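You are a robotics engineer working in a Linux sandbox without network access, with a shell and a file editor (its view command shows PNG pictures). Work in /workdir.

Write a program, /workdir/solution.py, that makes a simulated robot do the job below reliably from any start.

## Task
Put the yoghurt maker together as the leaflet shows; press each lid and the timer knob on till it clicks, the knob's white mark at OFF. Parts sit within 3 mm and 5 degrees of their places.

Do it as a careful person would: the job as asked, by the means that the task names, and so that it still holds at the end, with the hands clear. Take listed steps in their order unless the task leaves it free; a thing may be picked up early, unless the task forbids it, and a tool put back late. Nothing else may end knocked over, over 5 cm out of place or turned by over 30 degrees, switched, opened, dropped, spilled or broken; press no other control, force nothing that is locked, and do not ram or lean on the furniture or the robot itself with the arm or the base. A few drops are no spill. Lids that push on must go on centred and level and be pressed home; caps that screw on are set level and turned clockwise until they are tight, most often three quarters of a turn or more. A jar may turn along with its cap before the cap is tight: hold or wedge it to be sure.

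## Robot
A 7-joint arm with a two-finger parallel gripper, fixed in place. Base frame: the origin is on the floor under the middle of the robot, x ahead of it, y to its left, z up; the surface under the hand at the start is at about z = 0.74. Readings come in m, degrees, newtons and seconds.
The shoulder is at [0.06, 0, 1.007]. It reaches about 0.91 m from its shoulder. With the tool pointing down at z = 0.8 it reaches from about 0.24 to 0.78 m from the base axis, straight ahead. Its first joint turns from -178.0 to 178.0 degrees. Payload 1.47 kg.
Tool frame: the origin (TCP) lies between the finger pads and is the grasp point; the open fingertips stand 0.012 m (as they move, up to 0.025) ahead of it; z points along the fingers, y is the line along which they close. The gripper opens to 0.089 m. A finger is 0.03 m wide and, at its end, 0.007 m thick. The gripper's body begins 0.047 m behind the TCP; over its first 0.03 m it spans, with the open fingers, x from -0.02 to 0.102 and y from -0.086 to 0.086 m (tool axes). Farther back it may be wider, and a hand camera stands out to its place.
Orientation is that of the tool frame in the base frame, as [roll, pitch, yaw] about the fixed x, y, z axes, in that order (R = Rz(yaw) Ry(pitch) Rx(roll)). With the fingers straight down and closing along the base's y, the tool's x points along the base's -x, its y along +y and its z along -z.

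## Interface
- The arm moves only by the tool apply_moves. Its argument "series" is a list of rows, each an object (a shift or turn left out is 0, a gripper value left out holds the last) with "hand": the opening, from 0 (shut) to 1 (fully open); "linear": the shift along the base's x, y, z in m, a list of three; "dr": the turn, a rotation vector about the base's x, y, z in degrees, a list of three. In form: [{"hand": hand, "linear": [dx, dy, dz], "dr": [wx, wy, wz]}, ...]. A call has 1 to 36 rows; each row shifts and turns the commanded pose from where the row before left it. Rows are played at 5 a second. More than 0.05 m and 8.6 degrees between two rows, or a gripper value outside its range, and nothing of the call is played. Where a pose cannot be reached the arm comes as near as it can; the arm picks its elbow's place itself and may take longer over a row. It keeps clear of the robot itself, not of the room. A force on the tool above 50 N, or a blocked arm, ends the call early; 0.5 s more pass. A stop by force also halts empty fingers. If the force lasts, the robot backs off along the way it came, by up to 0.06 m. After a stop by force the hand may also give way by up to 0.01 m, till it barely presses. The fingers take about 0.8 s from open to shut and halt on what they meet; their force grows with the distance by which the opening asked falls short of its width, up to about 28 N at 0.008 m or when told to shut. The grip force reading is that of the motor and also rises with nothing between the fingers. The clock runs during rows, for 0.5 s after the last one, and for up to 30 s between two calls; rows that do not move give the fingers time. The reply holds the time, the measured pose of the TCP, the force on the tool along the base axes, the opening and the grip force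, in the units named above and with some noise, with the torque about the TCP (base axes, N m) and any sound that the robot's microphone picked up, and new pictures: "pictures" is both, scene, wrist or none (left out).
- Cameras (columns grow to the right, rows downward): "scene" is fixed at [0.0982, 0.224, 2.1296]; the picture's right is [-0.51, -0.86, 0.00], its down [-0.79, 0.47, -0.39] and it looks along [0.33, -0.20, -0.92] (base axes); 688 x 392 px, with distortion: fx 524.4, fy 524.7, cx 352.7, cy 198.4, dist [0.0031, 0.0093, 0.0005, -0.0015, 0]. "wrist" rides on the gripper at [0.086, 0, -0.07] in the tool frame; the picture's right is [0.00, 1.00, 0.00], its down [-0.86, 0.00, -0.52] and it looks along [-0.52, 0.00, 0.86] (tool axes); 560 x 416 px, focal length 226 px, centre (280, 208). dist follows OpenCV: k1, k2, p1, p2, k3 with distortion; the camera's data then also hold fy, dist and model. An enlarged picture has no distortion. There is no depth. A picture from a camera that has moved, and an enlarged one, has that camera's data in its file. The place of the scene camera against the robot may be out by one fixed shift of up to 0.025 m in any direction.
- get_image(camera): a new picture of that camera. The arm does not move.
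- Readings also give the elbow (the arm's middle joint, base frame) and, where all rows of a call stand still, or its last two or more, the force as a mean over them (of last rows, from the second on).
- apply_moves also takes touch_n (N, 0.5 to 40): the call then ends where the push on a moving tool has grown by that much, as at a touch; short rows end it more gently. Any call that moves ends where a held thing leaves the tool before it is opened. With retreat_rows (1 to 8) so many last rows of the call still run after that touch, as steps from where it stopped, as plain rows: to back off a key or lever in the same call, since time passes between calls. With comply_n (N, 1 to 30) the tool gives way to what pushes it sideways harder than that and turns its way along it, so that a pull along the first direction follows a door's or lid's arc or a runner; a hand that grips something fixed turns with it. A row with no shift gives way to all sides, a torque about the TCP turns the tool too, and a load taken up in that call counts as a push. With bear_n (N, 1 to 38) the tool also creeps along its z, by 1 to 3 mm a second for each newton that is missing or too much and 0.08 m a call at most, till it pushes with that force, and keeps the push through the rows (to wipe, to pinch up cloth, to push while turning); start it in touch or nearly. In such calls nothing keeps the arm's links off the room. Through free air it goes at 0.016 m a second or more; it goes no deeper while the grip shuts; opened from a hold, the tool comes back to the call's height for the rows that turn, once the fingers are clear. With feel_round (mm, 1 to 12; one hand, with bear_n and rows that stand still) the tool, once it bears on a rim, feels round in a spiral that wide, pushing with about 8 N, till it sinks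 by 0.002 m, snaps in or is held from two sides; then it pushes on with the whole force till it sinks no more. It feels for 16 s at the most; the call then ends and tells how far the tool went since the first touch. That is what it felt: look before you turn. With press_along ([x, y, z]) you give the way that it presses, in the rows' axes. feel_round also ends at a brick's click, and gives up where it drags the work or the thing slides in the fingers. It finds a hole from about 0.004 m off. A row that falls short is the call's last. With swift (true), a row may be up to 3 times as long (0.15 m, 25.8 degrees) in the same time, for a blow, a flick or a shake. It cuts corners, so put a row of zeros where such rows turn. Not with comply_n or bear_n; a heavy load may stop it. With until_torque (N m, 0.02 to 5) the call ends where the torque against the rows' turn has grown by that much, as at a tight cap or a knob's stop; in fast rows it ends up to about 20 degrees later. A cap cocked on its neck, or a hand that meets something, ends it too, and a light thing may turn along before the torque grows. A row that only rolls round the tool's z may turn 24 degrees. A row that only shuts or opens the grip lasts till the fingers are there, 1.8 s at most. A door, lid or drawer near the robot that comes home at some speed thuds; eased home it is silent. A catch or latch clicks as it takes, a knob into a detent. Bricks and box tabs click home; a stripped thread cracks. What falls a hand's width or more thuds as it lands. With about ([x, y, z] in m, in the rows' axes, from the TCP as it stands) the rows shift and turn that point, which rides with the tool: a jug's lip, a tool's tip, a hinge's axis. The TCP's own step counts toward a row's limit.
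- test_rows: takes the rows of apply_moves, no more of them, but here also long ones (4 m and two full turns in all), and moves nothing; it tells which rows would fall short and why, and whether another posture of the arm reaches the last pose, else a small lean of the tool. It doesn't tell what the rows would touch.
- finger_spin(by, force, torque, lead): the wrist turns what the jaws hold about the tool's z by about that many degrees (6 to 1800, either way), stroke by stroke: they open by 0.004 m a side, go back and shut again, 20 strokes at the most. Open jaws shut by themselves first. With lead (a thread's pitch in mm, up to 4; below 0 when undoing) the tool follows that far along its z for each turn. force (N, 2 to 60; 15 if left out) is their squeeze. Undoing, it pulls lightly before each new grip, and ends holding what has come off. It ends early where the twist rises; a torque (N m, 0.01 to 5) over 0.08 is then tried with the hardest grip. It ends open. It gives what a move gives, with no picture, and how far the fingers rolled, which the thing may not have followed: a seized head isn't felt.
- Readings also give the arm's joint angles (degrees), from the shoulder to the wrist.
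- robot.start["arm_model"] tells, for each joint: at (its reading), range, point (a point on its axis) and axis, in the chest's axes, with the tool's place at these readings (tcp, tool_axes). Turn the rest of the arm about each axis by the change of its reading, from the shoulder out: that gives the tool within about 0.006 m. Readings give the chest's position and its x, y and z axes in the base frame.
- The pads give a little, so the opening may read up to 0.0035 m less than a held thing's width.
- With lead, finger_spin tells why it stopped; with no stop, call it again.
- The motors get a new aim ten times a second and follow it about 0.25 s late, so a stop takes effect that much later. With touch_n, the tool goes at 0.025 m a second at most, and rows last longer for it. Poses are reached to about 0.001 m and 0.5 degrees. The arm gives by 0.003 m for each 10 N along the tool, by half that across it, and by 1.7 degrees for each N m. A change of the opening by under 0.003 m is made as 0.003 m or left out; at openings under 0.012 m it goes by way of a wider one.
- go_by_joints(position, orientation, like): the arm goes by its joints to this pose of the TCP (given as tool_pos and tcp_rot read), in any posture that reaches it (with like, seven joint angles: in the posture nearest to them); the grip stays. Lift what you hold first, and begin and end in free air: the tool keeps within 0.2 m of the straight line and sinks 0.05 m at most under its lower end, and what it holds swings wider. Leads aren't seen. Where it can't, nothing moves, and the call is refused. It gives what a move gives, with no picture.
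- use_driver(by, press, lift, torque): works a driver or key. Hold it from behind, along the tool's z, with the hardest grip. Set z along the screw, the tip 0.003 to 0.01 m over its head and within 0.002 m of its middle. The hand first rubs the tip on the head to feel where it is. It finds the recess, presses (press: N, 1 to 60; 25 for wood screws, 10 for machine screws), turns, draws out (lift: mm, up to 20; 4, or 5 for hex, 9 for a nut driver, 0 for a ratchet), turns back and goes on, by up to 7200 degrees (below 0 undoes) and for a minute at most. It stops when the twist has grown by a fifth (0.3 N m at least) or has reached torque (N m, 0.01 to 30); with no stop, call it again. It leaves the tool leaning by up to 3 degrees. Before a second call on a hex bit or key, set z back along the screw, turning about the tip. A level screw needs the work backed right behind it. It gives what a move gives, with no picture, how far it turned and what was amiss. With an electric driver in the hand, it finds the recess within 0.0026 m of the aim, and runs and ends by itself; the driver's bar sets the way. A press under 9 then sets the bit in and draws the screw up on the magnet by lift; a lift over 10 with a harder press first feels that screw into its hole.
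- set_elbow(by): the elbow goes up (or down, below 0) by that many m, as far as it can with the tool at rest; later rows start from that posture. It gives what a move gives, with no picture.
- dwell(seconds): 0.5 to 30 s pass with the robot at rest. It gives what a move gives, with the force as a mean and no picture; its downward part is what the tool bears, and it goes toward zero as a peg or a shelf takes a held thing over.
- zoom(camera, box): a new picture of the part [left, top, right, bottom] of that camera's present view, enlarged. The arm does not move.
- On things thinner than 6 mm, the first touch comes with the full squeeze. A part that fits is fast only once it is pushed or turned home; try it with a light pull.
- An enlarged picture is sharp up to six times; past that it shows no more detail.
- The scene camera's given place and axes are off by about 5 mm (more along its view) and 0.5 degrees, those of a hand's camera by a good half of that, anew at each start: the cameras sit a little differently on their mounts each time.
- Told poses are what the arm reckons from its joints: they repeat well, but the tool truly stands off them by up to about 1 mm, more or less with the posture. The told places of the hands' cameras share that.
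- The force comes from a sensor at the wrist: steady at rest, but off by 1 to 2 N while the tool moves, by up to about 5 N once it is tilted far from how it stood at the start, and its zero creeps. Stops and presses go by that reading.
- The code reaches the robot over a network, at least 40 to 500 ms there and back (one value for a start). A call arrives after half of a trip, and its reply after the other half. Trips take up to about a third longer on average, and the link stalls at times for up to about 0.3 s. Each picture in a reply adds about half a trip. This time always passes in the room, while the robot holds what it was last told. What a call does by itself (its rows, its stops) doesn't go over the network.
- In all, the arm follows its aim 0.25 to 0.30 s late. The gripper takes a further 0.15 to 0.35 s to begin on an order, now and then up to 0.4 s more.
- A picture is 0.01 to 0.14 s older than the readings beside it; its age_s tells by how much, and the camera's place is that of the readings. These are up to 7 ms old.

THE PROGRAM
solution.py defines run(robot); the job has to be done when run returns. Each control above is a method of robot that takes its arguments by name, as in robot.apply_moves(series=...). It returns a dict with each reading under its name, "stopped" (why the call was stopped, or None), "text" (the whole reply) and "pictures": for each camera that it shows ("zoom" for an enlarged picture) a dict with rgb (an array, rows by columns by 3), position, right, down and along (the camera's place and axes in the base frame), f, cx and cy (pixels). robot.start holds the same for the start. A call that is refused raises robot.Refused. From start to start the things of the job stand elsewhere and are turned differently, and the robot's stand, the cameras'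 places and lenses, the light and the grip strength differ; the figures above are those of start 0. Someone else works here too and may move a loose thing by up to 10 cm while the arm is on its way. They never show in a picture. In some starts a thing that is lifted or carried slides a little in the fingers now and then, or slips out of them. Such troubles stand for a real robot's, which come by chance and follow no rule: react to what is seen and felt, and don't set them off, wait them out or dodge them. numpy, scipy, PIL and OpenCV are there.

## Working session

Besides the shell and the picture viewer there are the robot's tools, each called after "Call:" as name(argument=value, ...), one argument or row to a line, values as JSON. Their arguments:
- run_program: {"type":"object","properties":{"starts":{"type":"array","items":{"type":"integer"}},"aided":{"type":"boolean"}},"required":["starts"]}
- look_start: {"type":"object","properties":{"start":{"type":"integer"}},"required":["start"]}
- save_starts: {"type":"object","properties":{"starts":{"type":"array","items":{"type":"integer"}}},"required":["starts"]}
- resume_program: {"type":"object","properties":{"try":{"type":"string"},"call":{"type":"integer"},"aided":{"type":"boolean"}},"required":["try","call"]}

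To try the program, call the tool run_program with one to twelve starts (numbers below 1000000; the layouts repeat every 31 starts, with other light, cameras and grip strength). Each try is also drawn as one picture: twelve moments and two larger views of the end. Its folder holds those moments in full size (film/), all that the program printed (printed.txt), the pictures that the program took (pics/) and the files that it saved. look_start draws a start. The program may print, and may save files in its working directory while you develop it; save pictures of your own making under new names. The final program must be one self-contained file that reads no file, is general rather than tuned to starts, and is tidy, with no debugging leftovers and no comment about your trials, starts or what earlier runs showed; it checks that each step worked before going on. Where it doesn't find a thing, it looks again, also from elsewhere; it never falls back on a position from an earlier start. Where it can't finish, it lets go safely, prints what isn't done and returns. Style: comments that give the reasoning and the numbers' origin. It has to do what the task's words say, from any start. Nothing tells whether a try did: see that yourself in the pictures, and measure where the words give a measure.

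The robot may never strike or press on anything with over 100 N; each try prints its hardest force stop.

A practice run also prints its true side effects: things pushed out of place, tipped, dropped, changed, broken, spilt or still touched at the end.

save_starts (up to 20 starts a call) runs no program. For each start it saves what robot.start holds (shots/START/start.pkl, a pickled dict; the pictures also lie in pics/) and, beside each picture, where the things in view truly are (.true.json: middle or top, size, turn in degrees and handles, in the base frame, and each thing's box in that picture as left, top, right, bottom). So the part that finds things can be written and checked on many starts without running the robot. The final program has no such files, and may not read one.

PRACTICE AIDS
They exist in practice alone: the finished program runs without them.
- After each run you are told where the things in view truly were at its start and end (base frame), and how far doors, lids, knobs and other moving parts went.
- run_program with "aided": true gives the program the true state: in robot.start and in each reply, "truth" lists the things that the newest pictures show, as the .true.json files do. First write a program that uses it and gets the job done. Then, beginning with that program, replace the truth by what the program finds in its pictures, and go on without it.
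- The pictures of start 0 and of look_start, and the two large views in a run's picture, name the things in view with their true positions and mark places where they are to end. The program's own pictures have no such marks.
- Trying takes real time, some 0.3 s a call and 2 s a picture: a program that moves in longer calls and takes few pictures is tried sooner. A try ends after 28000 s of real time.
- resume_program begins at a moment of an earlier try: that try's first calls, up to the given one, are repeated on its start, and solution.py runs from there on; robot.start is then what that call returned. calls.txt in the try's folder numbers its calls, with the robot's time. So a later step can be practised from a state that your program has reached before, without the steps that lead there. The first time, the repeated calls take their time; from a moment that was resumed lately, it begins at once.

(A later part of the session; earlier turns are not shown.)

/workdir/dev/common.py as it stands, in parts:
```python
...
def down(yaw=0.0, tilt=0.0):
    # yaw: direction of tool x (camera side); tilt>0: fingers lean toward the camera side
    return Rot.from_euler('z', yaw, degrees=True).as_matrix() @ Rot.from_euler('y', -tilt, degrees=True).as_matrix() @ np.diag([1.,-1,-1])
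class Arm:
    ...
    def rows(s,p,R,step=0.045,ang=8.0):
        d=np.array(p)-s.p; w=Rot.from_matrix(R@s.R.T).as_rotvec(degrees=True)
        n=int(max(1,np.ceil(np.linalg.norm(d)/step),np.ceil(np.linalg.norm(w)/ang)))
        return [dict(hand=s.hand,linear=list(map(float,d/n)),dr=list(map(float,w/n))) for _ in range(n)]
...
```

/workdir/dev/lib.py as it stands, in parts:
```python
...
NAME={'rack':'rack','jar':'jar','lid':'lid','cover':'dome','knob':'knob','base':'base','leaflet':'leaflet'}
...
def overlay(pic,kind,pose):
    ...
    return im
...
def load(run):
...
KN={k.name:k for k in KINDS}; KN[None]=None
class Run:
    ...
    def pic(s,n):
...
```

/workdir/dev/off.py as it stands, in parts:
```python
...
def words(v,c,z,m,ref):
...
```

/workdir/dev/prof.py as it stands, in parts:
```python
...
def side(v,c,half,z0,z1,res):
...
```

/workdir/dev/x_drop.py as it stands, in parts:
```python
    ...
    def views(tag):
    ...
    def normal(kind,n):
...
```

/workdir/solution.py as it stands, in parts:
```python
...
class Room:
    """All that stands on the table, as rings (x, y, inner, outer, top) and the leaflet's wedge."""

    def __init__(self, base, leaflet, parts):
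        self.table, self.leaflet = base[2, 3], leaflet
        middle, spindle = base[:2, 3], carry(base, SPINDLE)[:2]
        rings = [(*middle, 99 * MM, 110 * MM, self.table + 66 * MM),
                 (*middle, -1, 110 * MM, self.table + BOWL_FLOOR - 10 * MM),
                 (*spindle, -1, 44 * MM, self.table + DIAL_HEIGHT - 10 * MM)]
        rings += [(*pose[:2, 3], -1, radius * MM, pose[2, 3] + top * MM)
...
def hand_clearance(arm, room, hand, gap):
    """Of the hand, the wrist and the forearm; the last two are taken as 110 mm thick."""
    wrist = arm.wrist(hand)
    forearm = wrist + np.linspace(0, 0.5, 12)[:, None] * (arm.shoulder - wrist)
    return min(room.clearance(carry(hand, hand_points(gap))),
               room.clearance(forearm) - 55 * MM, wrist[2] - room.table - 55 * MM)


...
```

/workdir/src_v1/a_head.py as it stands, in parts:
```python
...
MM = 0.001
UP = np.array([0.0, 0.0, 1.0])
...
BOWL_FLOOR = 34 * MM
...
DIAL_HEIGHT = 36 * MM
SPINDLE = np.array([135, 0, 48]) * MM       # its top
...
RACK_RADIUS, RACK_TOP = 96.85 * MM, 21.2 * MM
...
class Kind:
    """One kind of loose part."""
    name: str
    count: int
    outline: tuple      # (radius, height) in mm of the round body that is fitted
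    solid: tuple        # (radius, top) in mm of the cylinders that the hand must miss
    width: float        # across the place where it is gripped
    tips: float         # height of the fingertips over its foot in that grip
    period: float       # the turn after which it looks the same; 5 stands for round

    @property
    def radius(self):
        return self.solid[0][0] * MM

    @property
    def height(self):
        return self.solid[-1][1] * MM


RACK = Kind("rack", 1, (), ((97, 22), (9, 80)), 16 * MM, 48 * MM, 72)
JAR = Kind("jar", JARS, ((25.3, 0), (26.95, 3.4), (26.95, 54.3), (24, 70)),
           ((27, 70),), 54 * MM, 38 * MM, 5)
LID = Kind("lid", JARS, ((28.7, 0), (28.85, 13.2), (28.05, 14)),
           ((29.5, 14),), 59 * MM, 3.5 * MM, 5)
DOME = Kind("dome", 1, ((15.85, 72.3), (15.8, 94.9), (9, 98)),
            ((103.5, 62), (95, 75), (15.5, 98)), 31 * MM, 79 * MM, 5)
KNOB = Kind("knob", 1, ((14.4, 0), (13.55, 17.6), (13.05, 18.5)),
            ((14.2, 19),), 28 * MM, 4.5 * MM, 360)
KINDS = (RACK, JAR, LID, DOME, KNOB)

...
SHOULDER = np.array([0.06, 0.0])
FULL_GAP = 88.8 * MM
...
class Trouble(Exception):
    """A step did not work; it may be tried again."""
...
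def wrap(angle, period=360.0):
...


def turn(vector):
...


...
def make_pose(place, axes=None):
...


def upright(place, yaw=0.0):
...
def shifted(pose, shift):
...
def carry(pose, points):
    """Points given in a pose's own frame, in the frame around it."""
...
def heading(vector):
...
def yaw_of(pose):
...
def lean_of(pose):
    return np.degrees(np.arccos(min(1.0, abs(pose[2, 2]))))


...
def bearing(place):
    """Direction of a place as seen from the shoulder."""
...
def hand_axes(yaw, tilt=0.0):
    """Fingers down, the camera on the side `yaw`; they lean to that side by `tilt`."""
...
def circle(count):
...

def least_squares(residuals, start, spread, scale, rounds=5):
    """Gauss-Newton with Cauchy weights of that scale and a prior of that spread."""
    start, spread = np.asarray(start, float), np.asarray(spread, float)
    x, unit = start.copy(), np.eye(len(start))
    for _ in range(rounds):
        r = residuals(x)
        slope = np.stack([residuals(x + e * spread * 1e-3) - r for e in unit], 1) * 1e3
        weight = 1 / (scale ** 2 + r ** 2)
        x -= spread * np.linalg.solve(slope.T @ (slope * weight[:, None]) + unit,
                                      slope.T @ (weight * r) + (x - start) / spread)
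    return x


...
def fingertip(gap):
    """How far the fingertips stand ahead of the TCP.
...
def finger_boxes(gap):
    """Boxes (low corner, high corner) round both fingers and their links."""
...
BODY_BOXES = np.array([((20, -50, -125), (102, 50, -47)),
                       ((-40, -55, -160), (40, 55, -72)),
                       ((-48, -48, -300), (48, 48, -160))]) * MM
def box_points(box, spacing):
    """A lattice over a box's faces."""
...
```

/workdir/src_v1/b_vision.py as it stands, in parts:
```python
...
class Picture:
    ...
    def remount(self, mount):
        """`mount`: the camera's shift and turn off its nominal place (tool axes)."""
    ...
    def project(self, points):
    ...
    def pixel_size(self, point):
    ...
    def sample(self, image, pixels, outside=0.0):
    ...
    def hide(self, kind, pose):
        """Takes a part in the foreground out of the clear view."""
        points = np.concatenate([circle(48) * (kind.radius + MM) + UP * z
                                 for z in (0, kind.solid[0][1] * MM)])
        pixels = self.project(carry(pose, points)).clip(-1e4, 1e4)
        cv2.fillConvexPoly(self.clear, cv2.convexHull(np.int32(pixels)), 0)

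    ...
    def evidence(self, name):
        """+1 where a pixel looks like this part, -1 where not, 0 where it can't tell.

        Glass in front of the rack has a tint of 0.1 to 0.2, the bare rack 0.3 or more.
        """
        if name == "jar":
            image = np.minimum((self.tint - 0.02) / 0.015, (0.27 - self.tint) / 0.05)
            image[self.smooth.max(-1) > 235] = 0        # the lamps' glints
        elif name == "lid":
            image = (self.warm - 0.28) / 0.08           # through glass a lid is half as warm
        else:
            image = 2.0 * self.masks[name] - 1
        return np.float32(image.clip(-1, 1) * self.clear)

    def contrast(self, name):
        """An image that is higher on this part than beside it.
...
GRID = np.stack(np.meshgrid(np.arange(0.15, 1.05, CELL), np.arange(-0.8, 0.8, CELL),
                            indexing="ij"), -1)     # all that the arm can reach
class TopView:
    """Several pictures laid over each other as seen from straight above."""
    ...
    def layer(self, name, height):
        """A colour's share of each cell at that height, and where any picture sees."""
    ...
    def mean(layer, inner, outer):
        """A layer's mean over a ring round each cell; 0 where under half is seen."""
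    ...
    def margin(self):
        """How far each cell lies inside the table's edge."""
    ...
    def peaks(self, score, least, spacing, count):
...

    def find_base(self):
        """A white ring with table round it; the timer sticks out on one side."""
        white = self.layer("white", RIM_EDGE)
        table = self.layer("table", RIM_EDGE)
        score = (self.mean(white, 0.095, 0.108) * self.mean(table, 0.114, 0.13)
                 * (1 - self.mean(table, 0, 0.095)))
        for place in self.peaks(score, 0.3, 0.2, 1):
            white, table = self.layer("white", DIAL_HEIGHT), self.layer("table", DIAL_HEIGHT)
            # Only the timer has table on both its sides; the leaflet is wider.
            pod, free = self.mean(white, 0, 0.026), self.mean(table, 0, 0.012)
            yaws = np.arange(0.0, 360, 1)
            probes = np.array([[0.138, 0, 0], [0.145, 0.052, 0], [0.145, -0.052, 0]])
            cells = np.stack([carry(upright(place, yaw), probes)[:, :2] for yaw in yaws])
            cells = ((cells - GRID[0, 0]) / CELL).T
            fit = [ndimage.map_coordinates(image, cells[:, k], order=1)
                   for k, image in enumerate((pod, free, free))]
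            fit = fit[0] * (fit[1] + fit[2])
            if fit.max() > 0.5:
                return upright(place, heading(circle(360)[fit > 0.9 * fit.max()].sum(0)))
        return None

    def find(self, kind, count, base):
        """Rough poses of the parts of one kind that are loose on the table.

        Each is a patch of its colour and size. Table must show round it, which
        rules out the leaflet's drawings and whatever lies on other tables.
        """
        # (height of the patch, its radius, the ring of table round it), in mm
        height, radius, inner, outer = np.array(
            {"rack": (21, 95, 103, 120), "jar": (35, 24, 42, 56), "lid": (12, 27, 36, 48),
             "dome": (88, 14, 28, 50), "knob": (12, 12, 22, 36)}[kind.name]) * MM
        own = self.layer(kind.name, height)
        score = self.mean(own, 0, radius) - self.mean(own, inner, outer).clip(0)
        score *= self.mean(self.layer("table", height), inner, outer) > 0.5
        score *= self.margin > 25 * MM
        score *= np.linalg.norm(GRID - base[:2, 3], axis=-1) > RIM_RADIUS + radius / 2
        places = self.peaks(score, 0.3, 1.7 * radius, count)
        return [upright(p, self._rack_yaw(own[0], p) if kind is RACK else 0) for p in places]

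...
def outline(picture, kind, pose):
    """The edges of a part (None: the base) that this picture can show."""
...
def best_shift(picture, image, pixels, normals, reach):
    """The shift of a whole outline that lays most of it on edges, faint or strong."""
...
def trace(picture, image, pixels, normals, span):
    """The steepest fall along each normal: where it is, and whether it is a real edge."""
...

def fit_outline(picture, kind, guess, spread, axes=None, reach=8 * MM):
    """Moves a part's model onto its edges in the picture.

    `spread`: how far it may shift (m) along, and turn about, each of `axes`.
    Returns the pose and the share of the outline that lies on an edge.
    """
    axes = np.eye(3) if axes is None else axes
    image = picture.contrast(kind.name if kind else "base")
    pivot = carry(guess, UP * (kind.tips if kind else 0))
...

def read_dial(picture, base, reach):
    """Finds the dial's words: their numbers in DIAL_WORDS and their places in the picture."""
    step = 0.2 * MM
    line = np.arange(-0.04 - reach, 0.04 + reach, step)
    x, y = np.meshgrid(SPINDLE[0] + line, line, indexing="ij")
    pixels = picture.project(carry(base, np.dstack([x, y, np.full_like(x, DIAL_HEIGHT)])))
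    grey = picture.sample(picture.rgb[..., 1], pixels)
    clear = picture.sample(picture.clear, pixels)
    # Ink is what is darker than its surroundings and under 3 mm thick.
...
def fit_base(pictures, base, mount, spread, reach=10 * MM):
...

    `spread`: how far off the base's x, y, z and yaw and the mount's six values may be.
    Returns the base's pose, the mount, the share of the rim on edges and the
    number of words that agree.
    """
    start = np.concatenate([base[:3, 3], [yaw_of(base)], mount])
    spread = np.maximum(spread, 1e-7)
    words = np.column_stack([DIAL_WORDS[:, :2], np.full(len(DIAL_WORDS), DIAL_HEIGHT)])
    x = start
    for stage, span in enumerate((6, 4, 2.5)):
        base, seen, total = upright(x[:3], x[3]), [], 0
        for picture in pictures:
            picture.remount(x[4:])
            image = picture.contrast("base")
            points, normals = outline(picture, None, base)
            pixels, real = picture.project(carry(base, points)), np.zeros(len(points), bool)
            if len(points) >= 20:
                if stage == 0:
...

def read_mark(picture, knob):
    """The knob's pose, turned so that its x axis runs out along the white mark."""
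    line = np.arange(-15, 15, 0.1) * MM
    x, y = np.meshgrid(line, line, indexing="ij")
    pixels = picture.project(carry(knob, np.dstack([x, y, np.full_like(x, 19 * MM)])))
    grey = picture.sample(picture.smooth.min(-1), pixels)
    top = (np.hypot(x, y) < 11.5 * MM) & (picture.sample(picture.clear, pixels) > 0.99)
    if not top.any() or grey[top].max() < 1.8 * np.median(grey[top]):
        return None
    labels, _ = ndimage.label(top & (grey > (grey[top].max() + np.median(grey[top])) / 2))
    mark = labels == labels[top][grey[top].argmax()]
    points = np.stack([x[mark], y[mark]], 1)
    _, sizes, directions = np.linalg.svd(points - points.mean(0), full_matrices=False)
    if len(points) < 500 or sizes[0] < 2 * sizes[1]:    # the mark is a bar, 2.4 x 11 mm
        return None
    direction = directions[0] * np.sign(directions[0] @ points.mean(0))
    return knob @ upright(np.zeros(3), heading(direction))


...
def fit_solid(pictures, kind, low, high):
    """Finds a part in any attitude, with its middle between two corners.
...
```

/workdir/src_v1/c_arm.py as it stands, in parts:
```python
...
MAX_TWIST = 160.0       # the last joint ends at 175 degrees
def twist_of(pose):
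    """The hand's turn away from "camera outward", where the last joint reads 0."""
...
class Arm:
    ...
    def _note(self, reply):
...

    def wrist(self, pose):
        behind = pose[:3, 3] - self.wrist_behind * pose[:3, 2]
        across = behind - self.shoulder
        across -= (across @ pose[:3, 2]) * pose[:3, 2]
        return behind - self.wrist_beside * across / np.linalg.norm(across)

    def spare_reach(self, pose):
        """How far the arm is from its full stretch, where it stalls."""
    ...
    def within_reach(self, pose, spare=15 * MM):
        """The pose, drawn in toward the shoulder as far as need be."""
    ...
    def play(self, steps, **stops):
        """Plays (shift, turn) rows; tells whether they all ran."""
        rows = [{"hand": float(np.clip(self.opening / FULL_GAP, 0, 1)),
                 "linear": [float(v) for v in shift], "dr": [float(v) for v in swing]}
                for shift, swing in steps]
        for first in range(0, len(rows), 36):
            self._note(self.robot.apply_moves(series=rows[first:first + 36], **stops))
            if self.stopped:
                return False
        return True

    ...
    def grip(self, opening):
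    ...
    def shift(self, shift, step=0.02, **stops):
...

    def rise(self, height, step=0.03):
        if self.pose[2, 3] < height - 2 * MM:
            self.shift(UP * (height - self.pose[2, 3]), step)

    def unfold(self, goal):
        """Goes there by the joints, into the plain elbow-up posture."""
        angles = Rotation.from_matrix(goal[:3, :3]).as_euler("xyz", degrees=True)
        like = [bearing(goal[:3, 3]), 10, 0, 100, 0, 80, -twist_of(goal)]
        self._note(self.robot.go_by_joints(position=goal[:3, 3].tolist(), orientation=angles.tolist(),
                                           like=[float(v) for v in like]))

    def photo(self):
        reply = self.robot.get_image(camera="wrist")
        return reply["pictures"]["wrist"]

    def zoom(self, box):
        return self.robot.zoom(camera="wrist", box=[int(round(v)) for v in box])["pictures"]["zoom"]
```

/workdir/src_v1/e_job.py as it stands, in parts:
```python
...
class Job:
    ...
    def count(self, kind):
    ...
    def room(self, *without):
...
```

View /workdir/v/a.png

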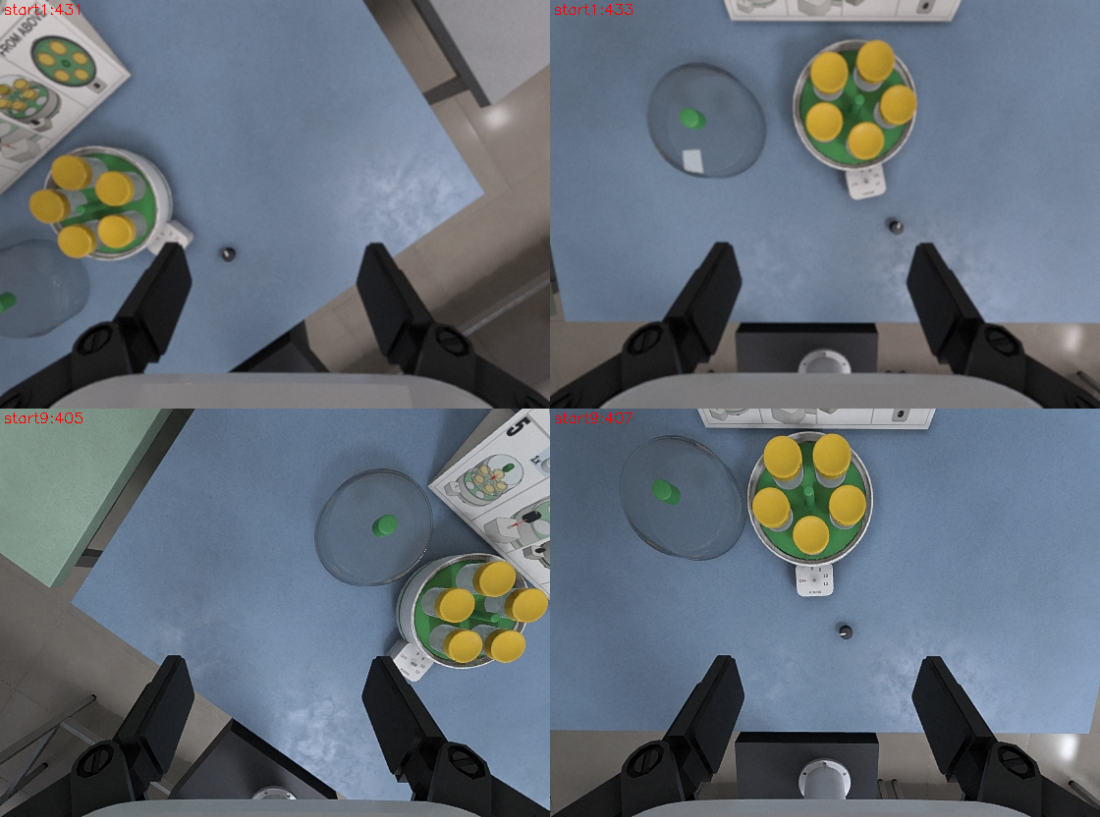

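```bash
cd /workdir && python3 - <<'E'
exec(open('dev/lib.py').read())
for run in ('010_start1','010_start2','010_start9'):
    r=Run(run); g=[i for i,x in enumerate(r.R) if x[0]=='get_image'][-4:]
    for n in g:
        p=r.pic(n); h=carry(r.base,UP*(58+90)*MM); px=p.project(h[None]); m=p.tint>0.25
        q=p.project(carry(r.base,circle(60)*0.09+UP*0.08)); mask=np.zeros(p.tint.shape,np.uint8); cv2.fillConvexPoly(mask,cv2.convexHull(np.int32(q)),1)
        t=p.tint[(mask>0)&(p.warm<0.25)&(p.tint>0.15)]
        print(run,n,p.sample(p.tint,px),np.percentile(t,[10,50,75,90,97]) if len(t) else None,len(t))
E
```

```text
010_start1 523 [0.54] [0.18 0.22 0.26 0.42 0.54] 4056
010_start1 525 [0.57] [0.18 0.26 0.32 0.56 0.58] 3434
010_start1 527 [-0.02] [0.16 0.2  0.24 0.27 0.3 ] 438
010_start1 568 [-0.02] [0.17 0.27 0.31 0.34 0.35] 760
010_start2 549 [0.51] [0.19 0.23 0.26 0.42 0.54] 3977
010_start2 551 [0.54] [0.17 0.24 0.44 0.54 0.55] 3953
010_start2 553 [0.48] [0.17 0.26 0.39 0.53 0.54] 280
010_start2 593 [0.57] [0.18 0.28 0.35 0.56 0.57] 1878
010_start9 626 [0.54] [0.17 0.29 0.51 0.54 0.55] 1453
010_start9 633 [0.55] [0.16 0.24 0.52 0.57 0.58] 1266
010_start9 635 [0.56] [0.18 0.25 0.31 0.53 0.56] 3432
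010_start9 637 [0.53] [0.17 0.29 0.51 0.54 0.56] 1408
```

```bash
cd /workdir && python3 - <<'E'
def sub(f,pairs):
    s=open(f).read()
    for a,b in pairs:
        assert s.count(a)==1,(f,a,s.count(a))
        s=s.replace(a,b)
    open(f,'w').write(s)
sub('src/a_head.py',[
('''    width: float        # across the place where it is gripped
    tips: float         # height of the fingertips over its foot in that grip
''','''    band: tuple         # (from, to): the heights in mm between which the pads may bear
    width: float        # across that band
    tips: float         # height of the fingertips over its foot in the usual grip
'''),
('''        return self.solid[-1][1] * MM

''','''        return self.solid[-1][1] * MM

    @property
    def middle(self):
        """Of the body that is fitted, in the part's frame."""
        return UP * (RACK_TOP if not self.outline else (self.outline[0][1] + self.outline[-1][1]) / 2 * MM)

    @property
    def rolls(self):
        """The small parts can come to rest on their side or upside down."""
        return len(self.solid) == 1

'''),
('''((97, 22), (9, 80)), 16 * MM''','''((97, 22), (9, 80)), (30, 78), 16 * MM'''),
('''((27, 70),), 54 * MM''','''((27, 70),), (16, 54), 54 * MM'''),
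('''((29.5, 14),), 59 * MM''','''((29.5, 14),), (1, 13), 59 * MM'''),
('''(15.5, 98)), 31 * MM''','''(15.5, 98)), (76, 95), 31 * MM'''),
('''((14.2, 19),), 28 * MM''','''((14.2, 19),), (1, 17), 28 * MM'''),
('''    return np.degrees(np.arccos(min(1.0, abs(pose[2, 2]))))
''','''    return np.degrees(np.arccos(np.clip(pose[2, 2], -1, 1)))
'''),
('''def least_squares(''','''def hull_of(kind, pose):
    """Points round the edges of a part's cylinders."""
    return carry(pose, np.concatenate([circle(24) * radius + UP * z
                                       for radius, top in kind.solid for z in (0, top)]) * MM)


def settled(kind, pose, table):
    """The pose in which a part comes to rest on the table: upright, on its side or upside down."""
    axis, middle = pose[:3, 2], carry(pose, kind.middle)
    rest = axis * ([1, 1, 0] if abs(axis[2]) < 0.7 else UP)
    axes = Rotation.align_vectors(rest, axis)[0].as_matrix() @ pose[:3, :3]
    pose = make_pose(middle - axes @ kind.middle, axes)
    return shifted(pose, UP * (table - hull_of(kind, pose)[:, 2].min()))


def on_table(kind, pose, table):
    return np.abs(hull_of(kind, pose) - hull_of(kind, settled(kind, pose, table))).max() < MM


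def least_squares('''),
])
sub('src/b_vision.py',[
('''        """Takes a part in the foreground out of the clear view."""
        points = np.concatenate([circle(48) * (kind.radius + MM) + UP * z
''','''        """Takes a part in the foreground out of the clear view."""
        points = np.concatenate([circle(48) * (kind.radius + MM) + UP * z
'''),
('''            image = (self.warm - 0.28) / 0.08           # through glass a lid is half as warm
''','''            image = (self.warm - 0.28) / 0.08           # through glass a lid is half as warm
        elif name == "dome":
            image = (self.tint - 0.42) / 0.06           # the handle has 0.55, the rack under the dome 0.35
'''),
('''    def find_base(self):
        """A white ring with table round it; the timer sticks out on one side."""
''','''    def find_base(self, old=None):
        """A white ring with table round it; the timer sticks out on one side.

        Jars hide much of the ring, so a filled base is only sought near its old place.
        """
'''),
('''        for place in self.peaks(score, 0.3, 0.2, 1):
''','''        if old is not None:
            score *= np.linalg.norm(GRID - old[:2, 3], axis=-1) < 0.12
        for place in self.peaks(score, 0.15, 0.2, 1):
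'''),
('''    def find(self, kind, count, base):''','''    def find(self, kind, count, base, least):'''),
('''        score *= self.mean(self.layer("table", height), inner, outer) > 0.5
''','''        score *= self.mean(self.layer("table", height), inner, outer) > 1.6 * least
'''),
('''        places = self.peaks(score, 0.3, 1.7 * radius, count)''','''        places = self.peaks(score, least, 1.7 * radius, count)'''),
('''        rules out the leaflet's drawings and whatever lies on other tables.
''','''        rules out the leaflet's drawings and whatever lies on other tables.
        `least` is the share of the patch that must have the colour.
'''),
])
s=open('src/b_vision.py').read()
a=s.index('def fit_outline('); b=s.index('def read_dial(')
s=s[:a]+'''class Edges:
    """The edges that a picture shows near a part's outline; `reach` lets the whole outline shift first."""

    def __init__(self, picture, kind, pose, span, reach):
        points, normals = outline(picture, kind, pose)
        pixels, real = picture.project(carry(pose, points)), np.zeros(len(points), bool)
        if len(points) >= 20:
            image = picture.contrast(kind.name if kind else "base")
            if reach:
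                size = picture.pixel_size(carry(pose, points).mean(0))
                pixels += best_shift(picture, image, pixels, normals, reach / size)
            pixels, real = trace(picture, image, pixels, normals, span)
        self.picture, self.sought = picture, len(points)
        self.points, self.normals, self.pixels = points[real], normals[real], pixels[real]

    def misses(self, pose):
        return ((self.picture.project(carry(pose, self.points)) - self.pixels) * self.normals).sum(1)


def support_of(edges, pose):
    """The share of the outline that lies within 1.5 px of an edge."""
    return sum(np.sum(np.abs(e.misses(pose)) < 1.5) for e in edges) / max(20, sum(e.sought for e in edges))


def fit_outline(pictures, kind, guess, spread, axes=None, reach=8 * MM):
    """Moves a part's model onto its edges in the pictures; returns its pose and its support.

    `spread`: how far it may shift (m) along, and turn about, each of `axes`.
    """
    axes = np.eye(3) if axes is None else axes
    pivot = carry(guess, UP * (kind.tips if kind else 0))

    def moved(x):
        swing = turn(axes @ x[3:])
        return make_pose(pivot + axes @ x[:3] + swing @ (guess[:3, 3] - pivot), swing @ guess[:3, :3])

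    pose = guess
    for stage, span in enumerate((5, 4, 2.5, 2.5)):
        edges = [Edges(picture, kind, pose, span, reach * (stage == 0)) for picture in pictures]
        pose = moved(least_squares(lambda x: np.concatenate([e.misses(moved(x)) for e in edges]),
                                   np.zeros(6), np.maximum(spread, 1e-6), 1.5 if stage == 0 else 0.8, 8))
    return pose, support_of(edges, pose)


'''+s[b:]
a=s.index('''    x = start
    for stage, span in enumerate((6, 4, 2.5)):'''); b=s.index('def read_mark(')
s=s[:a]+'''
    def base_for(x):
        for picture in pictures:
            picture.remount(x[4:])
        return upright(x[:3], x[3])

    def word_misses(base):
        return np.concatenate([picture.project(carry(base, words[numbers])) - places
                               for picture, (numbers, places) in zip(pictures, dials)])

    def residuals(x):
        base = base_for(x)      # a word is as telling as five edge points
        return np.concatenate([e.misses(base) for e in edges] + [word_misses(base).ravel()] * 5)

    base = base_for(start)
    for stage, span in enumerate((6, 4, 2.5)):
        edges = [Edges(picture, None, base, span, reach * (stage == 0)) for picture in pictures]
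        dials = [read_dial(picture, base, reach if stage < 2 else 3 * MM) for picture in pictures]
        x = least_squares(residuals, start, spread, (3, 1.5, 0.8)[stage], 8)
        base = base_for(x)
    return base, x[4:], support_of(edges, base), int(np.sum(np.linalg.norm(word_misses(base), axis=1) < 2.5))


'''+s[b:]
s+='''

def right_way(picture, kind, pose):
    """Above 0 if the end that faces the camera looks as it should, below 0 if like the other end."""
    view = picture.eye - carry(pose, kind.middle)
    facing = view @ pose[:3, 2] / np.linalg.norm(view)
    disc = np.concatenate([circle(60) * share for share in (0.2, 0.4, 0.57, 0.72, 0.85)])
    pixels = picture.project(carry(pose, disc * kind.radius + UP * kind.height * (facing > 0)))
    clear = picture.sample(picture.clear, pixels) > 0.99
    if kind not in (LID, KNOB) or abs(facing) < 0.2 or clear.mean() < 0.7:
        return 0.0
    light, (x, y) = picture.sample(picture.light, pixels)[clear], disc[clear, :2].T
    if kind is KNOB:        # the mark is over twice as bright as the knob
        top = light.max() - np.median(light) > 0.6
    else:                   # a lid's top is lit evenly to within 7%; its hollow has shadows of 11% and more
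        terms = np.stack([x ** 0, x, y, x * x, y * y, x * y], 1)
        top = np.std(light - terms @ np.linalg.lstsq(terms, light, rcond=None)[0]) < 0.09
    return facing if top else -facing


def find_fallen(pictures, kind, low, high, table):
    """The pose of a part that may lie in any way, with its middle between two corners, or None.

    Its colour gives the place and roughly the axis. The outlines then choose
    between that pose, its reverse, and the ways of resting on the table there.
    """
    rough, evidence = fit_solid(pictures, kind, low, high)
    note("solid", kind.name, carry(rough, kind.middle) / MM, lean_of(rough), evidence)
    if evidence < 0.3:
        return None
    middle = carry(rough, kind.middle)

    def turned(axes):
        return make_pose(middle - axes @ kind.middle, axes)

    tilted = [rough, turned(rough[:3, :3] @ turn([180, 0, 0]))]
    level = [turned(np.eye(3)), turned(turn([180, 0, 0]))]
    if kind is KNOB:        # it is nearly as long as wide, so its colour doesn't show its axis
        level += [turned(turn(UP * yaw) @ turn([0, 90, 0])) for yaw in range(0, 360, 30)]
        tilted += level
    elif kind is DOME:      # nor does this one's handle
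        tilted = level
    else:
        level = tilted
    guesses = [(pose, [3 * MM] * 3 + [8, 8, 8], 0.0) for pose in tilted]
    # Resting is the likelier way, and fits with less freedom, so it gets a lead.
    guesses += [(pose, [3 * MM, 3 * MM, 0, 0, 0, 10], 0.15) for pose in (settled(kind, p, table) for p in level)
                if np.linalg.norm(carry(pose, kind.middle) - middle) < 10 * MM]
    best, found = -np.inf, None
    for guess, spread, lead in guesses:
        if kind.rolls or lean_of(guess) < 60:
            pose, support = fit_outline(pictures, kind, guess, spread, reach=6 * MM)
            if support < 0.45:      # glass before the rack and other glass has no clean outline
                if lead or kind is not JAR:
                    continue
                pose, support = guess, 0.3
            score = support + lead + 0.03 * pose[2, 2] + 0.2 * sum(right_way(p, kind, pose) for p in pictures)
            note("  guess", lean_of(guess), lean_of(pose), lead, support, score)
            if score > best:
                best, found = score, pose
    return found
'''
open('src/b_vision.py','w').write(s)
E
cat > dev/t7.py <<'E'
exec(open('dev/lib.py').read())
V=[0]
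def note(*a):
    if V[0]: print('      ',*[round(float(x),2) if isinstance(x,(float,np.floating)) else x for x in a])
V[0]='-v' in sys.argv
ims=[]
for run in [a for a in sys.argv[1:] if a!='-v']:
    if run=='t':
        for run,n,kind,c in (('011_start6',311,LID,(0.489,-0.325,0.75)),('011_start6',337,KNOB,(0.538,-0.335,0.754)),('011_start4',336,KNOB,(0.567,-0.279,0.749))):
            r=Run(run); ps=[r.pic(i) for i in (n-4,n-2,n)]; c=np.array(c); t0=time.time()
            pose=find_fallen(ps,kind,c-[.05,.05,0.005],c+.05,r.base[2,3])
            print(run,kind.name,(carry(pose,kind.middle)-c)*1000,lean_of(pose),heading(pose[:,2]),time.time()-t0); ims.append(overlay(ps[1],kind,pose)[20:380,100:460])
        continue
    r=Run('011_start'+run); f=open(r.d+'/views.pkl','rb'); known=[]
    while True:
        try: n,tag,base,fitted=pickle.load(f)
        except EOFError: break
        if tag=='natural': continue
        kind=LID if int(run) in (3,4,6) else JAR
        ps=[r.pic(i) for i in (n-4,n-2,n)]
        for p in ps:
            for k,pose in [(KN[k],base@q) for k,q in fitted]+known:
                if k is kind: p.hide(k,pose)
        t0=time.time(); pose=find_fallen(ps,kind,base[:3,3]+[-.14,-.14,.04],base[:3,3]+[.14,.14,.15],base[2,3]); t0=time.time()-t0
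        if pose is None: print(run,n,tag,None); continue
        mid=carry(pose,UP*kind.height/2); T=[t for t in r.R[n][2]['truth'] if NAME.get(t['name'].split()[-1])==kind.name]
        t=min(T,key=lambda t:np.linalg.norm(mid-t['centre']))
        print(run,n,tag,(mid-t['centre'])*1000,round(lean_of(pose)),t['tilt'],round(t0,1))
        if tag!='ref':
            known.append((kind,pose))
            q=r.pic(n-2); ims.append(overlay(q,kind,pose)[20:380,100:460])
c=7; ims+=[ims[0]*0]*(-len(ims)%c)
M=np.vstack([np.hstack(ims[i:i+c]) for i in range(0,len(ims),c)])[:,:,::-1]; cv2.imwrite('v/a.png',cv2.resize(M,None,fx=.6,fy=.6,interpolation=cv2.INTER_AREA))
E
python3 dev/t7.py t 5 8 12 13 3 4 6
```

```text
011_start6 lid [-0.62 -1.71 -3.1 ] 180.0 -87.80030423693827 2.3071486949920654
011_start6 knob [-1.59 -0.83 -1.56] 92.37736342143563 10.676996165000673 3.32932710647583
011_start4 knob [-0.96 -0.55 -0.05] 0.8898481497217334 -172.44409300771812 3.4243297576904297
5 83 ref None
5 105 drop jar [ 0.29 -1.12 -1.31] 62 64 2.2
5 127 drop jar [ 0.63 -2.2  -0.83] 78 86 2.2
5 149 drop jar [-1.05  0.81 -1.31] 24 31 2.2
8 104 ref None
8 126 drop jar [-1.03 -1.02  1.73] 77 90 2.3
8 148 drop jar [-0.53 -0.29 -2.29] 1 0 2.3
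8 170 drop jar [-0.57 -2.01 -1.61] 42 49 2.2
12 58 ref None
12 80 drop jar [-1.14  1.7  -1.59] 39 45 2.3
12 102 drop jar [ 0.28  0.53 -0.95] 79 90 2.1
12 124 drop jar [ 8.78 -1.39 -5.77] 20 43 2.1
13 184 ref None
3 276 ref None
3 325 drop lid [-0.75  0.73 -0.49] 108 108 2.1
3 347 drop lid [-0.29  0.48  0.45] 99 98 2.0
4 213 ref None
4 235 drop lid [-0.5  -0.87 -0.54] 11 12 2.1
4 257 drop lid [-0.2  -0.9  -0.56] 91 90 2.1
6 219 ref None
6 241 drop lid [-0.42 -1.02 -1.71] 10 11 2.1
6 263 drop lid [-0.39 -0.83 -1.38] 99 99 2.0
6 285 drop lid [-0.35 -0.75 -1.28] 35 35 2.0
```

```bash
cd /workdir && python3 dev/t7.py -v 5 8 12 | cut -c1-100; python3 - <<'E'
import cv2
im=cv2.imread('/workdir/v/a.png'); print(im.shape)
E
```

```text
       solid jar [ 489.41 -120.19  889.97] 38.79 0.05
5 83 ref None
       solid jar [692.29  57.88 815.69] 118.38 0.83
         guess 118.38 118.38 0.0 0.3 0.29
         guess 61.62 61.62 0.0 0.3 0.31
5 105 drop jar [ 0.29 -1.12 -1.31] 62 64 2.2
       solid jar [615.63 -47.2  821.17] 101.74 0.82
         guess 101.74 101.74 0.0 0.3 0.29
         guess 78.26 78.26 0.0 0.3 0.31
5 127 drop jar [ 0.63 -2.2  -0.83] 78 86 2.1
       solid jar [650.95  10.81 873.69] 24.32 0.39
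         guess 24.32 24.32 0.0 0.3 0.33
         guess 155.68 155.68 0.0 0.3 0.27
5 149 drop jar [-1.05  0.81 -1.31] 24 31 2.1
       solid jar [ 768.52 -205.91  890.63] 68.18 0.0
8 104 ref None
       solid jar [578.97 -42.02 824.73] 102.54 0.82
         guess 102.54 102.54 0.0 0.3 0.29
         guess 77.46 77.46 0.0 0.3 0.31
8 126 drop jar [-1.03 -1.02  1.73] 77 90 2.3
       solid jar [681.47 -43.29 806.71] 1.17 0.59
         guess 1.17 1.17 0.0 0.3 0.33
         guess 178.83 178.83 0.0 0.3 0.27
8 148 drop jar [-0.53 -0.29 -2.29] 1 0 2.3
       solid jar [658.43 -76.01 867.39] 42.48 0.39
         guess 42.48 42.48 0.0 0.3 0.32
         guess 137.52 137.52 0.0 0.3 0.28
8 170 drop jar [-0.57 -2.01 -1.61] 42 49 2.2
       solid jar [ 509.7  -117.36  853.91] 138.45 -0.01
12 58 ref None
       solid jar [699.86 -22.3  816.41] 140.82 0.81
         guess 140.82 140.82 0.0 0.3 0.28
         guess 39.18 39.18 0.0 0.3 0.32
12 80 drop jar [-1.14  1.7  -1.59] 39 45 2.3
       solid jar [615.28 -38.47 820.05] 100.83 0.81
         guess 100.83 100.83 0.0 0.3 0.29
         guess 79.17 79.17 0.0 0.3 0.31
12 102 drop jar [ 0.28  0.53 -0.95] 79 90 2.2
       solid jar [668.78  -6.39 855.23] 19.89 0.36
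         guess 19.89 19.89 0.0 0.3 0.33
         guess 160.11 160.11 0.0 0.3 0.27
12 124 drop jar [ 8.78 -1.39 -5.77] 20 43 2.1
(432, 1512, 3)
```

View /workdir/v/a.png

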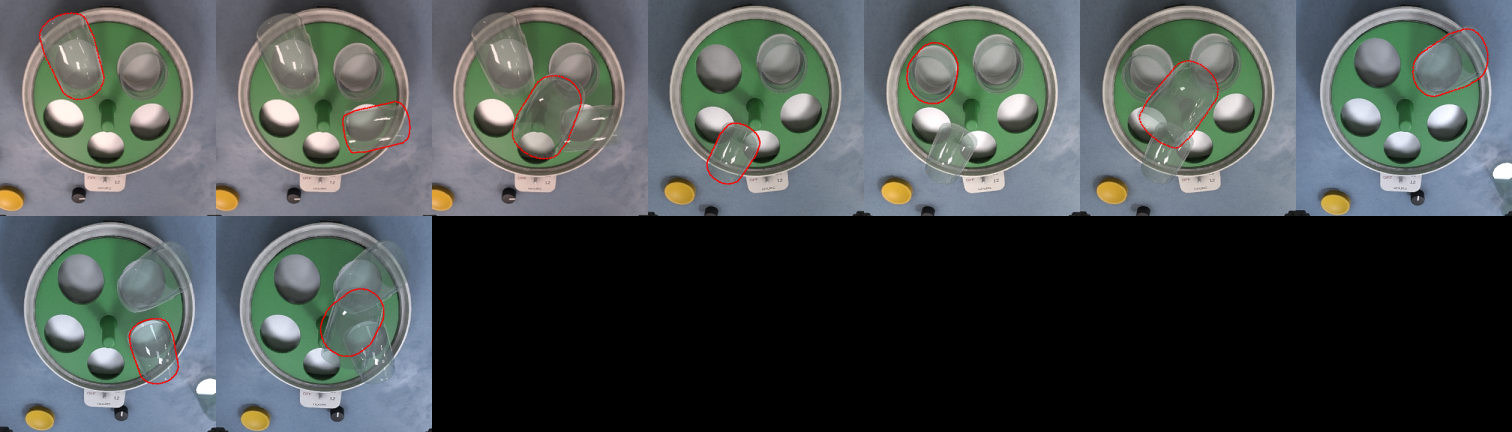

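```bash
cd /workdir && python3 - <<'E'
s=open('src/b_vision.py').read()
s=s.replace('''        if name == "jar":
            return self.tint / 0.02
''','''        if name == "jar":       # greener than the table, less green than the rack
            return np.minimum(self.tint / 0.02, (0.45 - self.tint) / 0.1)
''')
open('src/b_vision.py','w').write(s)
E
python3 dev/t7.py -v 5 8 12 | cut -c1-100 | grep -v solid
```

```text
5 83 ref None
         guess 118.38 115.0 0.0 0.6 0.59
         guess 61.62 64.85 0.0 0.74 0.75
5 105 drop jar [ 0.73 -0.88 -0.6 ] 65 64 2.3
         guess 101.74 90.71 0.0 0.69 0.69
         guess 78.26 90.44 0.0 0.59 0.59
5 127 drop jar [ 0.33 -0.83 -0.4 ] 91 86 2.2
         guess 21.7 26.92 0.0 0.68 0.71
         guess 158.3 147.62 0.0 0.62 0.6
5 149 drop jar [-0.76 -0.06 -0.73] 27 31 2.3
8 104 ref None
         guess 102.54 97.12 0.0 0.57 0.57
         guess 77.46 81.64 0.0 0.52 0.52
8 126 drop jar [-0.73 -1.17  1.78] 97 90 2.3
         guess 1.25 1.6 0.0 0.75 0.78
         guess 178.75 178.94 0.0 0.68 0.65
8 148 drop jar [-0.84 -0.99 -0.16] 2 0 2.2
         guess 41.84 50.01 0.0 0.77 0.79
         guess 138.16 131.85 0.0 0.6 0.58
8 170 drop jar [-0.52 -1.32 -0.24] 50 49 2.4
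12 58 ref None
         guess 140.82 134.1 0.0 0.63 0.61
         guess 39.18 45.36 0.0 0.59 0.61
12 80 drop jar [ 0.28  0.6  -0.85] 45 45 2.3
         guess 100.01 95.99 0.0 0.69 0.69
         guess 79.99 83.07 0.0 0.62 0.62
12 102 drop jar [1.74 0.81 1.3 ] 96 90 2.3
         guess 15.31 15.31 0.0 0.3 0.33
         guess 164.69 164.69 0.0 0.3 0.27
12 124 drop jar [10.23 -1.4  -6.78] 15 43 2.4
```

```bash
cd /workdir && sed -i 's/lead + 0.03 \* pose\[2, 2\]/lead + 0.07 * pose[2, 2]/' src/b_vision.py && cat > src/d_plan.py <<'E'
# ------------------------------------------------------------------ planning grips

OPEN_TO_TAKE = 14 * MM      # how much wider than a part the fingers come down round it
OPEN_TO_LEAVE = 8 * MM      # and leave it; there is little room between the jars
CARRY_HEIGHT = 125 * MM     # of a carried part's foot: over the base and the jars in it
LEAFLET_LEAN = 30.0         # it leans back by about 35 degrees
# Beyond these tilts the camera, or the wrist, is lower than a part on the table.
# They span just over a quarter turn, so a fallen part is stood up in one or two moves.
LEAST_TILT, MOST_TILT = -30, 64


@cache
def hand_points(gap):
    return np.concatenate([box_points(box, 8 * MM) for box in finger_boxes(gap)]
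                          + [box_points(box, 16 * MM) for box in BODY_BOXES])


class Room:
    """All that stands on the table, as rings (x, y, inner, outer, top) and the leaflet's wedge."""

    def __init__(self, arm, base, leaflet, parts):
        self.arm, self.table, self.leaflet = arm, base[2, 3], leaflet
        middle, spindle = base[:2, 3], carry(base, SPINDLE)[:2]
        rings = [(*middle, 99 * MM, 110 * MM, self.table + 66 * MM),
                 (*middle, -1, 110 * MM, self.table + BOWL_FLOOR - 10 * MM),
                 (*spindle, -1, 44 * MM, self.table + DIAL_HEIGHT - 10 * MM)]
        for kind, pose in parts:
            for points in np.split(hull_of(kind, pose), len(kind.solid)):
                middle = points[:, :2].mean(0)
                rings.append((*middle, -1, np.linalg.norm(points[:, :2] - middle, axis=1).max(), points[:, 2].max()))
        self.rings = np.array(rings)
        # For the fingertips, or the foot of what they carry.
        self.safe_height = max(self.table + CARRY_HEIGHT, self.rings[:, 4].max() + 18 * MM)

    def clearance(self, points):
        """The distance of each point from the nearest obstacle."""
        x, y, inner, outer, top = self.rings.T
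        distance = np.hypot(points[:, :1] - x, points[:, 1:2] - y)
        beside, over = np.maximum(distance - outer, inner - distance), points[:, 2:] - top
        least = np.where((beside > 0) & (over > 0), np.hypot(beside, over), np.maximum(beside, over)).min(1)
        if self.leaflet is not None:
            middle, half = self.leaflet.mean(0), (self.leaflet[1] - self.leaflet[0]) / 2
            along = half / np.linalg.norm(half)
            back = np.array([along[1], -along[0]])
            back *= np.sign(back @ (middle - SHOULDER))
            lean = np.radians(LEAFLET_LEAN)
            ahead = (points[:, 2] - self.table) * np.sin(lean) - (points[:, :2] - middle) @ back * np.cos(lean)
            aside = np.abs((points[:, :2] - middle) @ along) - np.linalg.norm(half)
            least = np.minimum(least, np.maximum(ahead, aside))
        return least

    def hand_clearance(self, hand, gap):
        """Of the hand, the wrist and the forearm; the last two are taken as 110 mm thick."""
        wrist = self.arm.wrist(hand)
        forearm = wrist + np.linspace(0, 0.5, 12)[:, None] * (self.arm.shoulder - wrist)
        return min(self.clearance(carry(hand, hand_points(gap))).min(),
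                   self.clearance(forearm).min() - 55 * MM, wrist[2] - self.table - 55 * MM,
                   np.linalg.norm(wrist[:2] - SHOULDER) - 0.17)     # the robot's own column

    def merit(self, hand, gap, foot, least=2 * MM):
        """How good the hand's pose is at a part whose foot is at that height; 25 at best.

        All obstacles reach down to the table and the hand comes straight from
        above, so only its lowest pose needs room. The unit is a mm of room: more
        than 15 gain nothing, and twist and tilt cost a little.
        """
        twist, tilt = abs(twist_of(hand)), 180 - lean_of(hand)
        spare = min(self.arm.spare_reach(shifted(hand, UP * lift)) for lift in (0, self.safe_height - foot))
        if twist > MAX_TWIST - tilt / 2 or spare < 6 * MM:
            return -np.inf
        room_left = self.hand_clearance(hand, gap)
        if room_left < least:
            return -np.inf
        return (min(room_left, 15 * MM) + min(spare, 20 * MM) / 2) / MM - tilt / 6 - twist * (1 + tilt / 8) / 60


def grip_pose(kind, part, twist, tilt):
    """The tool's pose that holds an upright part in the usual grip.

    A tilted finger reaches down with one corner of its 30 mm wide end, so then
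    that corner is brought to the part's middle instead of the finger's.
    """
    axes = hand_axes(bearing(part[:3, 3]) + twist, tilt)
    corner = 12 * MM * min(1, tilt / 25)
    height = kind.tips + (15 * MM - corner) * np.sin(np.radians(tilt))
    return make_pose(part[:3, 3] + UP * height - axes @ [-corner, 0, fingertip(kind.width)], axes)


def plan_fitting(kind, part, goal, room, steepest):
    """The best grip that suits both ends of a move: (hand at the part, the part's spin at the goal) or None."""
    def merit(pose, twist, tilt, gap):
        return room.merit(grip_pose(kind, pose, twist, tilt), kind.width + gap, pose[2, 3])

    swing = (yaw_of(goal) - bearing(goal[:3, 3])) - (yaw_of(part) - bearing(part[:3, 3]))
    best, found = -np.inf, None
    for tilt in range(0, steepest + 1, 5):
        arrive = cache(lambda twist: merit(goal, twist, tilt, OPEN_TO_LEAVE))
        for twist in range(-160, 161, 5):
            leave = merit(part, twist, tilt, OPEN_TO_TAKE)
            for spin in np.arange(0, 360, kind.period) if leave > -np.inf else ():
                total = leave + arrive(round(wrap(twist + swing + spin)))
                if total > best:
                    best, found = total, (grip_pose(kind, part, twist, tilt), upright(np.zeros(3), spin))
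        if best > 50 - (tilt + 5) / 3:      # no steeper grip can do better
            break
    return found


def put_down_tilt(axis, slack=0):
    """How a part is best put down, from its axis in the tool's frame: (quarter turns off upright, hand's tilt)."""
    standing = 90 if abs(axis[1]) > 0.7 else np.degrees(np.arctan2(axis[0], -axis[2]))
    for quarters in (0, 1, -1, 2):
        tilt = wrap(standing + 90 * quarters)
        if LEAST_TILT - slack <= tilt <= MOST_TILT + slack:
            break
    return abs(quarters), np.clip(tilt, LEAST_TILT, MOST_TILT)


def pinches(kind, part):
    """Each way to pinch a part: closing direction, width, and the contact as points 1 mm apart (part's frame)."""
    axis = part[:3, 2]
    level = np.cross(axis, UP) if abs(axis[2]) < 0.99 else part[:3, 0]
    band = UP * np.arange(*kind.band)[:, None] * MM
    ways = [(turn(axis * roll) @ level / np.linalg.norm(level), kind.width, band) for roll in range(0, 360, 10)]
    if kind.height < kind.width:    # a flat part on its edge may only be free at its faces
        rim = circle(int(np.pi * kind.width / MM)) * (kind.width / 2 - MM) + kind.middle
        ways += [(axis * sign, kind.height, rim) for sign in (1, -1)]
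    return [way for way in ways if abs(way[0][2]) < 0.35]   # else one finger would lie over the other


def plan_lifting(kind, part, room, rng, chance):
    """A grip on a part in any attitude that lets it be put down as near upright as can be: (hand, width) or None.

    `chance` lets other grips win than the one that has failed before.
    """
    # Where the part's middle may lie on the pads, which are 30 mm wide and as long.
    lattice = np.stack(np.meshgrid(np.arange(-33, 34, 3), 0, np.arange(-24, 28, 2)), -1).reshape(-1, 3) * MM
    stem = np.concatenate([circle(16) * kind.width / 2 + UP * z for z in (0, kind.height)])
    foot, inward = hull_of(kind, part)[:, 2].min(), -turn(UP * bearing(part[:3, 3]))[:, 0]
    # A part wedged among others leaves no choice, and the hand's boxes are generous.
    least = 2 * MM if on_table(kind, part, room.table) else -2 * MM
    options = []
    for side, width, contact in pinches(kind, part):
        ahead = np.cross(UP, side) / np.hypot(*side[:2])
        tip, points = fingertip(width), hand_points(width)
        for tilt in range(LEAST_TILT + 2, MOST_TILT + 1, 4):
            axes = np.column_stack([ahead, side, np.cross(ahead, side)]) @ turn([0, tilt, 0])
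            held = axes.T @ part[:3, :3]
            quarters, end_tilt = put_down_tilt(held[:, 2])
            places = lattice + UP * tip - held @ contact.mean(0)    # of its origin in the tool's frame
            touch = places[:, None] + contact @ held.T - UP * tip
            overlap = ((np.abs(touch[..., 0]) < 13 * MM) & (np.abs(touch[..., 2] + 15 * MM) < 13 * MM)).sum(1)
            body = stem @ held.T
            fits = (overlap >= 4) & (places[:, 2] + body[:, 2].min() > tip - 48 * MM)   # clear of the palm
            for up in (axes[2], hand_axes(0, end_tilt)[2]):     # at both ends the part is lower than the hand
                fits &= (points @ up).min() - places @ up - (body @ up).min() > 2 * MM
            if not kind.rolls:      # and the hand keeps above the rack's disc and the dome's glass
                fits &= (points @ held[:, 2]).min() - places @ held[:, 2] > (kind.solid[-2][1] + 3) * MM
            firmness = np.where(fits, np.minimum(overlap, 16), -np.inf) - 0.2 * np.linalg.norm(
                lattice + UP * 10 * MM, axis=1) / MM
            # The firmest hold, higher ones for more room, and a shallow one for more reach.
            for k in {np.argmax(firmness - places @ (pull @ axes) / MM) for pull in (0 * UP, UP, 4 * UP, 2 * inward)}:
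                if fits[k]:
                    worth = firmness[k] - 50 * quarters - 20 * abs(side[2]) + chance * rng.normal()
                    options.append((worth, make_pose(part[:3, 3] - axes @ places[k], axes), width))
    best, found = -np.inf, None
    for worth, hand, width in sorted(options, key=lambda option: -option[0]):
        for gap in (width + OPEN_TO_TAKE, width):   # the fingers reach deeper as they shut
            total = worth + room.merit(hand, gap, foot, least) if worth + 25 > best else -np.inf
            if total <= best:
                break
        else:
            best, found = worth + room.merit(hand, width + OPEN_TO_TAKE, foot, least), (hand, width)
    return found


def plan_putting(kind, held, width, room, margin, rng):
    """The held part's pose on a bare stretch of the table, or None. `margin`: see TopView."""
    quarters, tilt = put_down_tilt(held[:3, 2], slack=12)   # from so little off level it rocks to rest
    spots = np.column_stack([GRID[::7, ::7].reshape(-1, 2), np.full(margin[::7, ::7].size, room.table)])
    space = np.minimum(room.clearance(spots), margin[::7, ::7].ravel() - 20 * MM) - kind.radius
    # 0.45 to 0.6 m from the shoulder the arm has both of its extreme tilts.
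    off_ring = (np.abs(np.linalg.norm(spots[:, :2] - SHOULDER, axis=1) - 0.52) - 0.07).clip(0)
    worth = (np.minimum(space, 0.09) - off_ring * (0.4 + quarters)) / (3 * MM) + rng.normal(size=len(spots))
    best, found = -np.inf, None
    for k in [k for k in np.argsort(-worth) if space[k] > 10 * MM][:120]:
        for twist in (0, -40, 40, -80, 80):
            axes = hand_axes(bearing(spots[k]) + twist, tilt) @ held[:3, :3]
            goal = make_pose(spots[k] - axes @ kind.middle, axes)
            goal = shifted(goal, UP * (room.table - hull_of(kind, goal)[:, 2].min()))
            total = worth[k] + room.merit(goal @ np.linalg.inv(held), width + OPEN_TO_TAKE, room.table)
            if quarters and total > best:       # the next grip on it may be the steepest
                steep = make_pose(spots[k] + UP * 30 * MM, hand_axes(bearing(spots[k]) + twist, MOST_TILT))
                total -= 20 * (room.hand_clearance(steep, FULL_GAP) < 5 * MM)
            if total > best:
                best, found = total, goal
    return found


E
python3 - <<'E'
def sub(f,pairs):
    s=open(f).read()
    for a,b in pairs:
        assert s.count(a)==1,(f,a,s.count(a))
        s=s.replace(a,b)
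    open(f,'w').write(s)
sub('/workdir/src/c_arm.py',[
('''    def wrist(self, pose):
        behind = pose[:3, 3] - self.wrist_behind * pose[:3, 2]
        across = behind - self.shoulder
''','''    def _call(self, control, **arguments):
        try:
            return getattr(self.robot, control)(**arguments)
        except self.robot.Refused as why:
            raise Trouble(f"{control} was refused: {why}") from why

    def wrist(self, pose):
        behind = pose[:3, 3] - self.wrist_behind * pose[:3, 2]
        across = (behind - self.shoulder) * [1, 1, 0]
'''),
('self._note(self.robot.apply_moves(series=rows[first:first + 36], **stops))','self._note(self._call("apply_moves", series=rows[first:first + 36], **stops))'),
('''        self._note(self.robot.go_by_joints(position=goal[:3, 3].tolist(), orientation=angles.tolist(),
                                           like=[float(v) for v in like]))
''','''        self._note(self._call("go_by_joints", position=goal[:3, 3].tolist(), orientation=angles.tolist(),
                              like=[float(v) for v in like]))
'''),
('''        reply = self.robot.get_image(camera="wrist")
        return reply["pictures"]["wrist"]
''','''        return self._call("get_image", camera="wrist")["pictures"]["wrist"]
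'''),
('self.robot.zoom(camera="wrist", box','self._call("zoom", camera="wrist", box'),
('''    def rise(self, height, step=0.03):
        if self.pose[2, 3] < height - 2 * MM:
            self.shift(UP * (height - self.pose[2, 3]), step)
''','''    def rise(self, height, step=0.03):
        """Up to that height of the TCP, coming inward if the reach requires it."""
        if self.pose[2, 3] < height - 2 * MM:
            goal = self.within_reach(shifted(self.pose, UP * (height - self.pose[2, 3])), 4 * MM)
            self.shift((goal - self.pose)[:3, 3], step)
'''),
])
E
```

```text
(no output)
```

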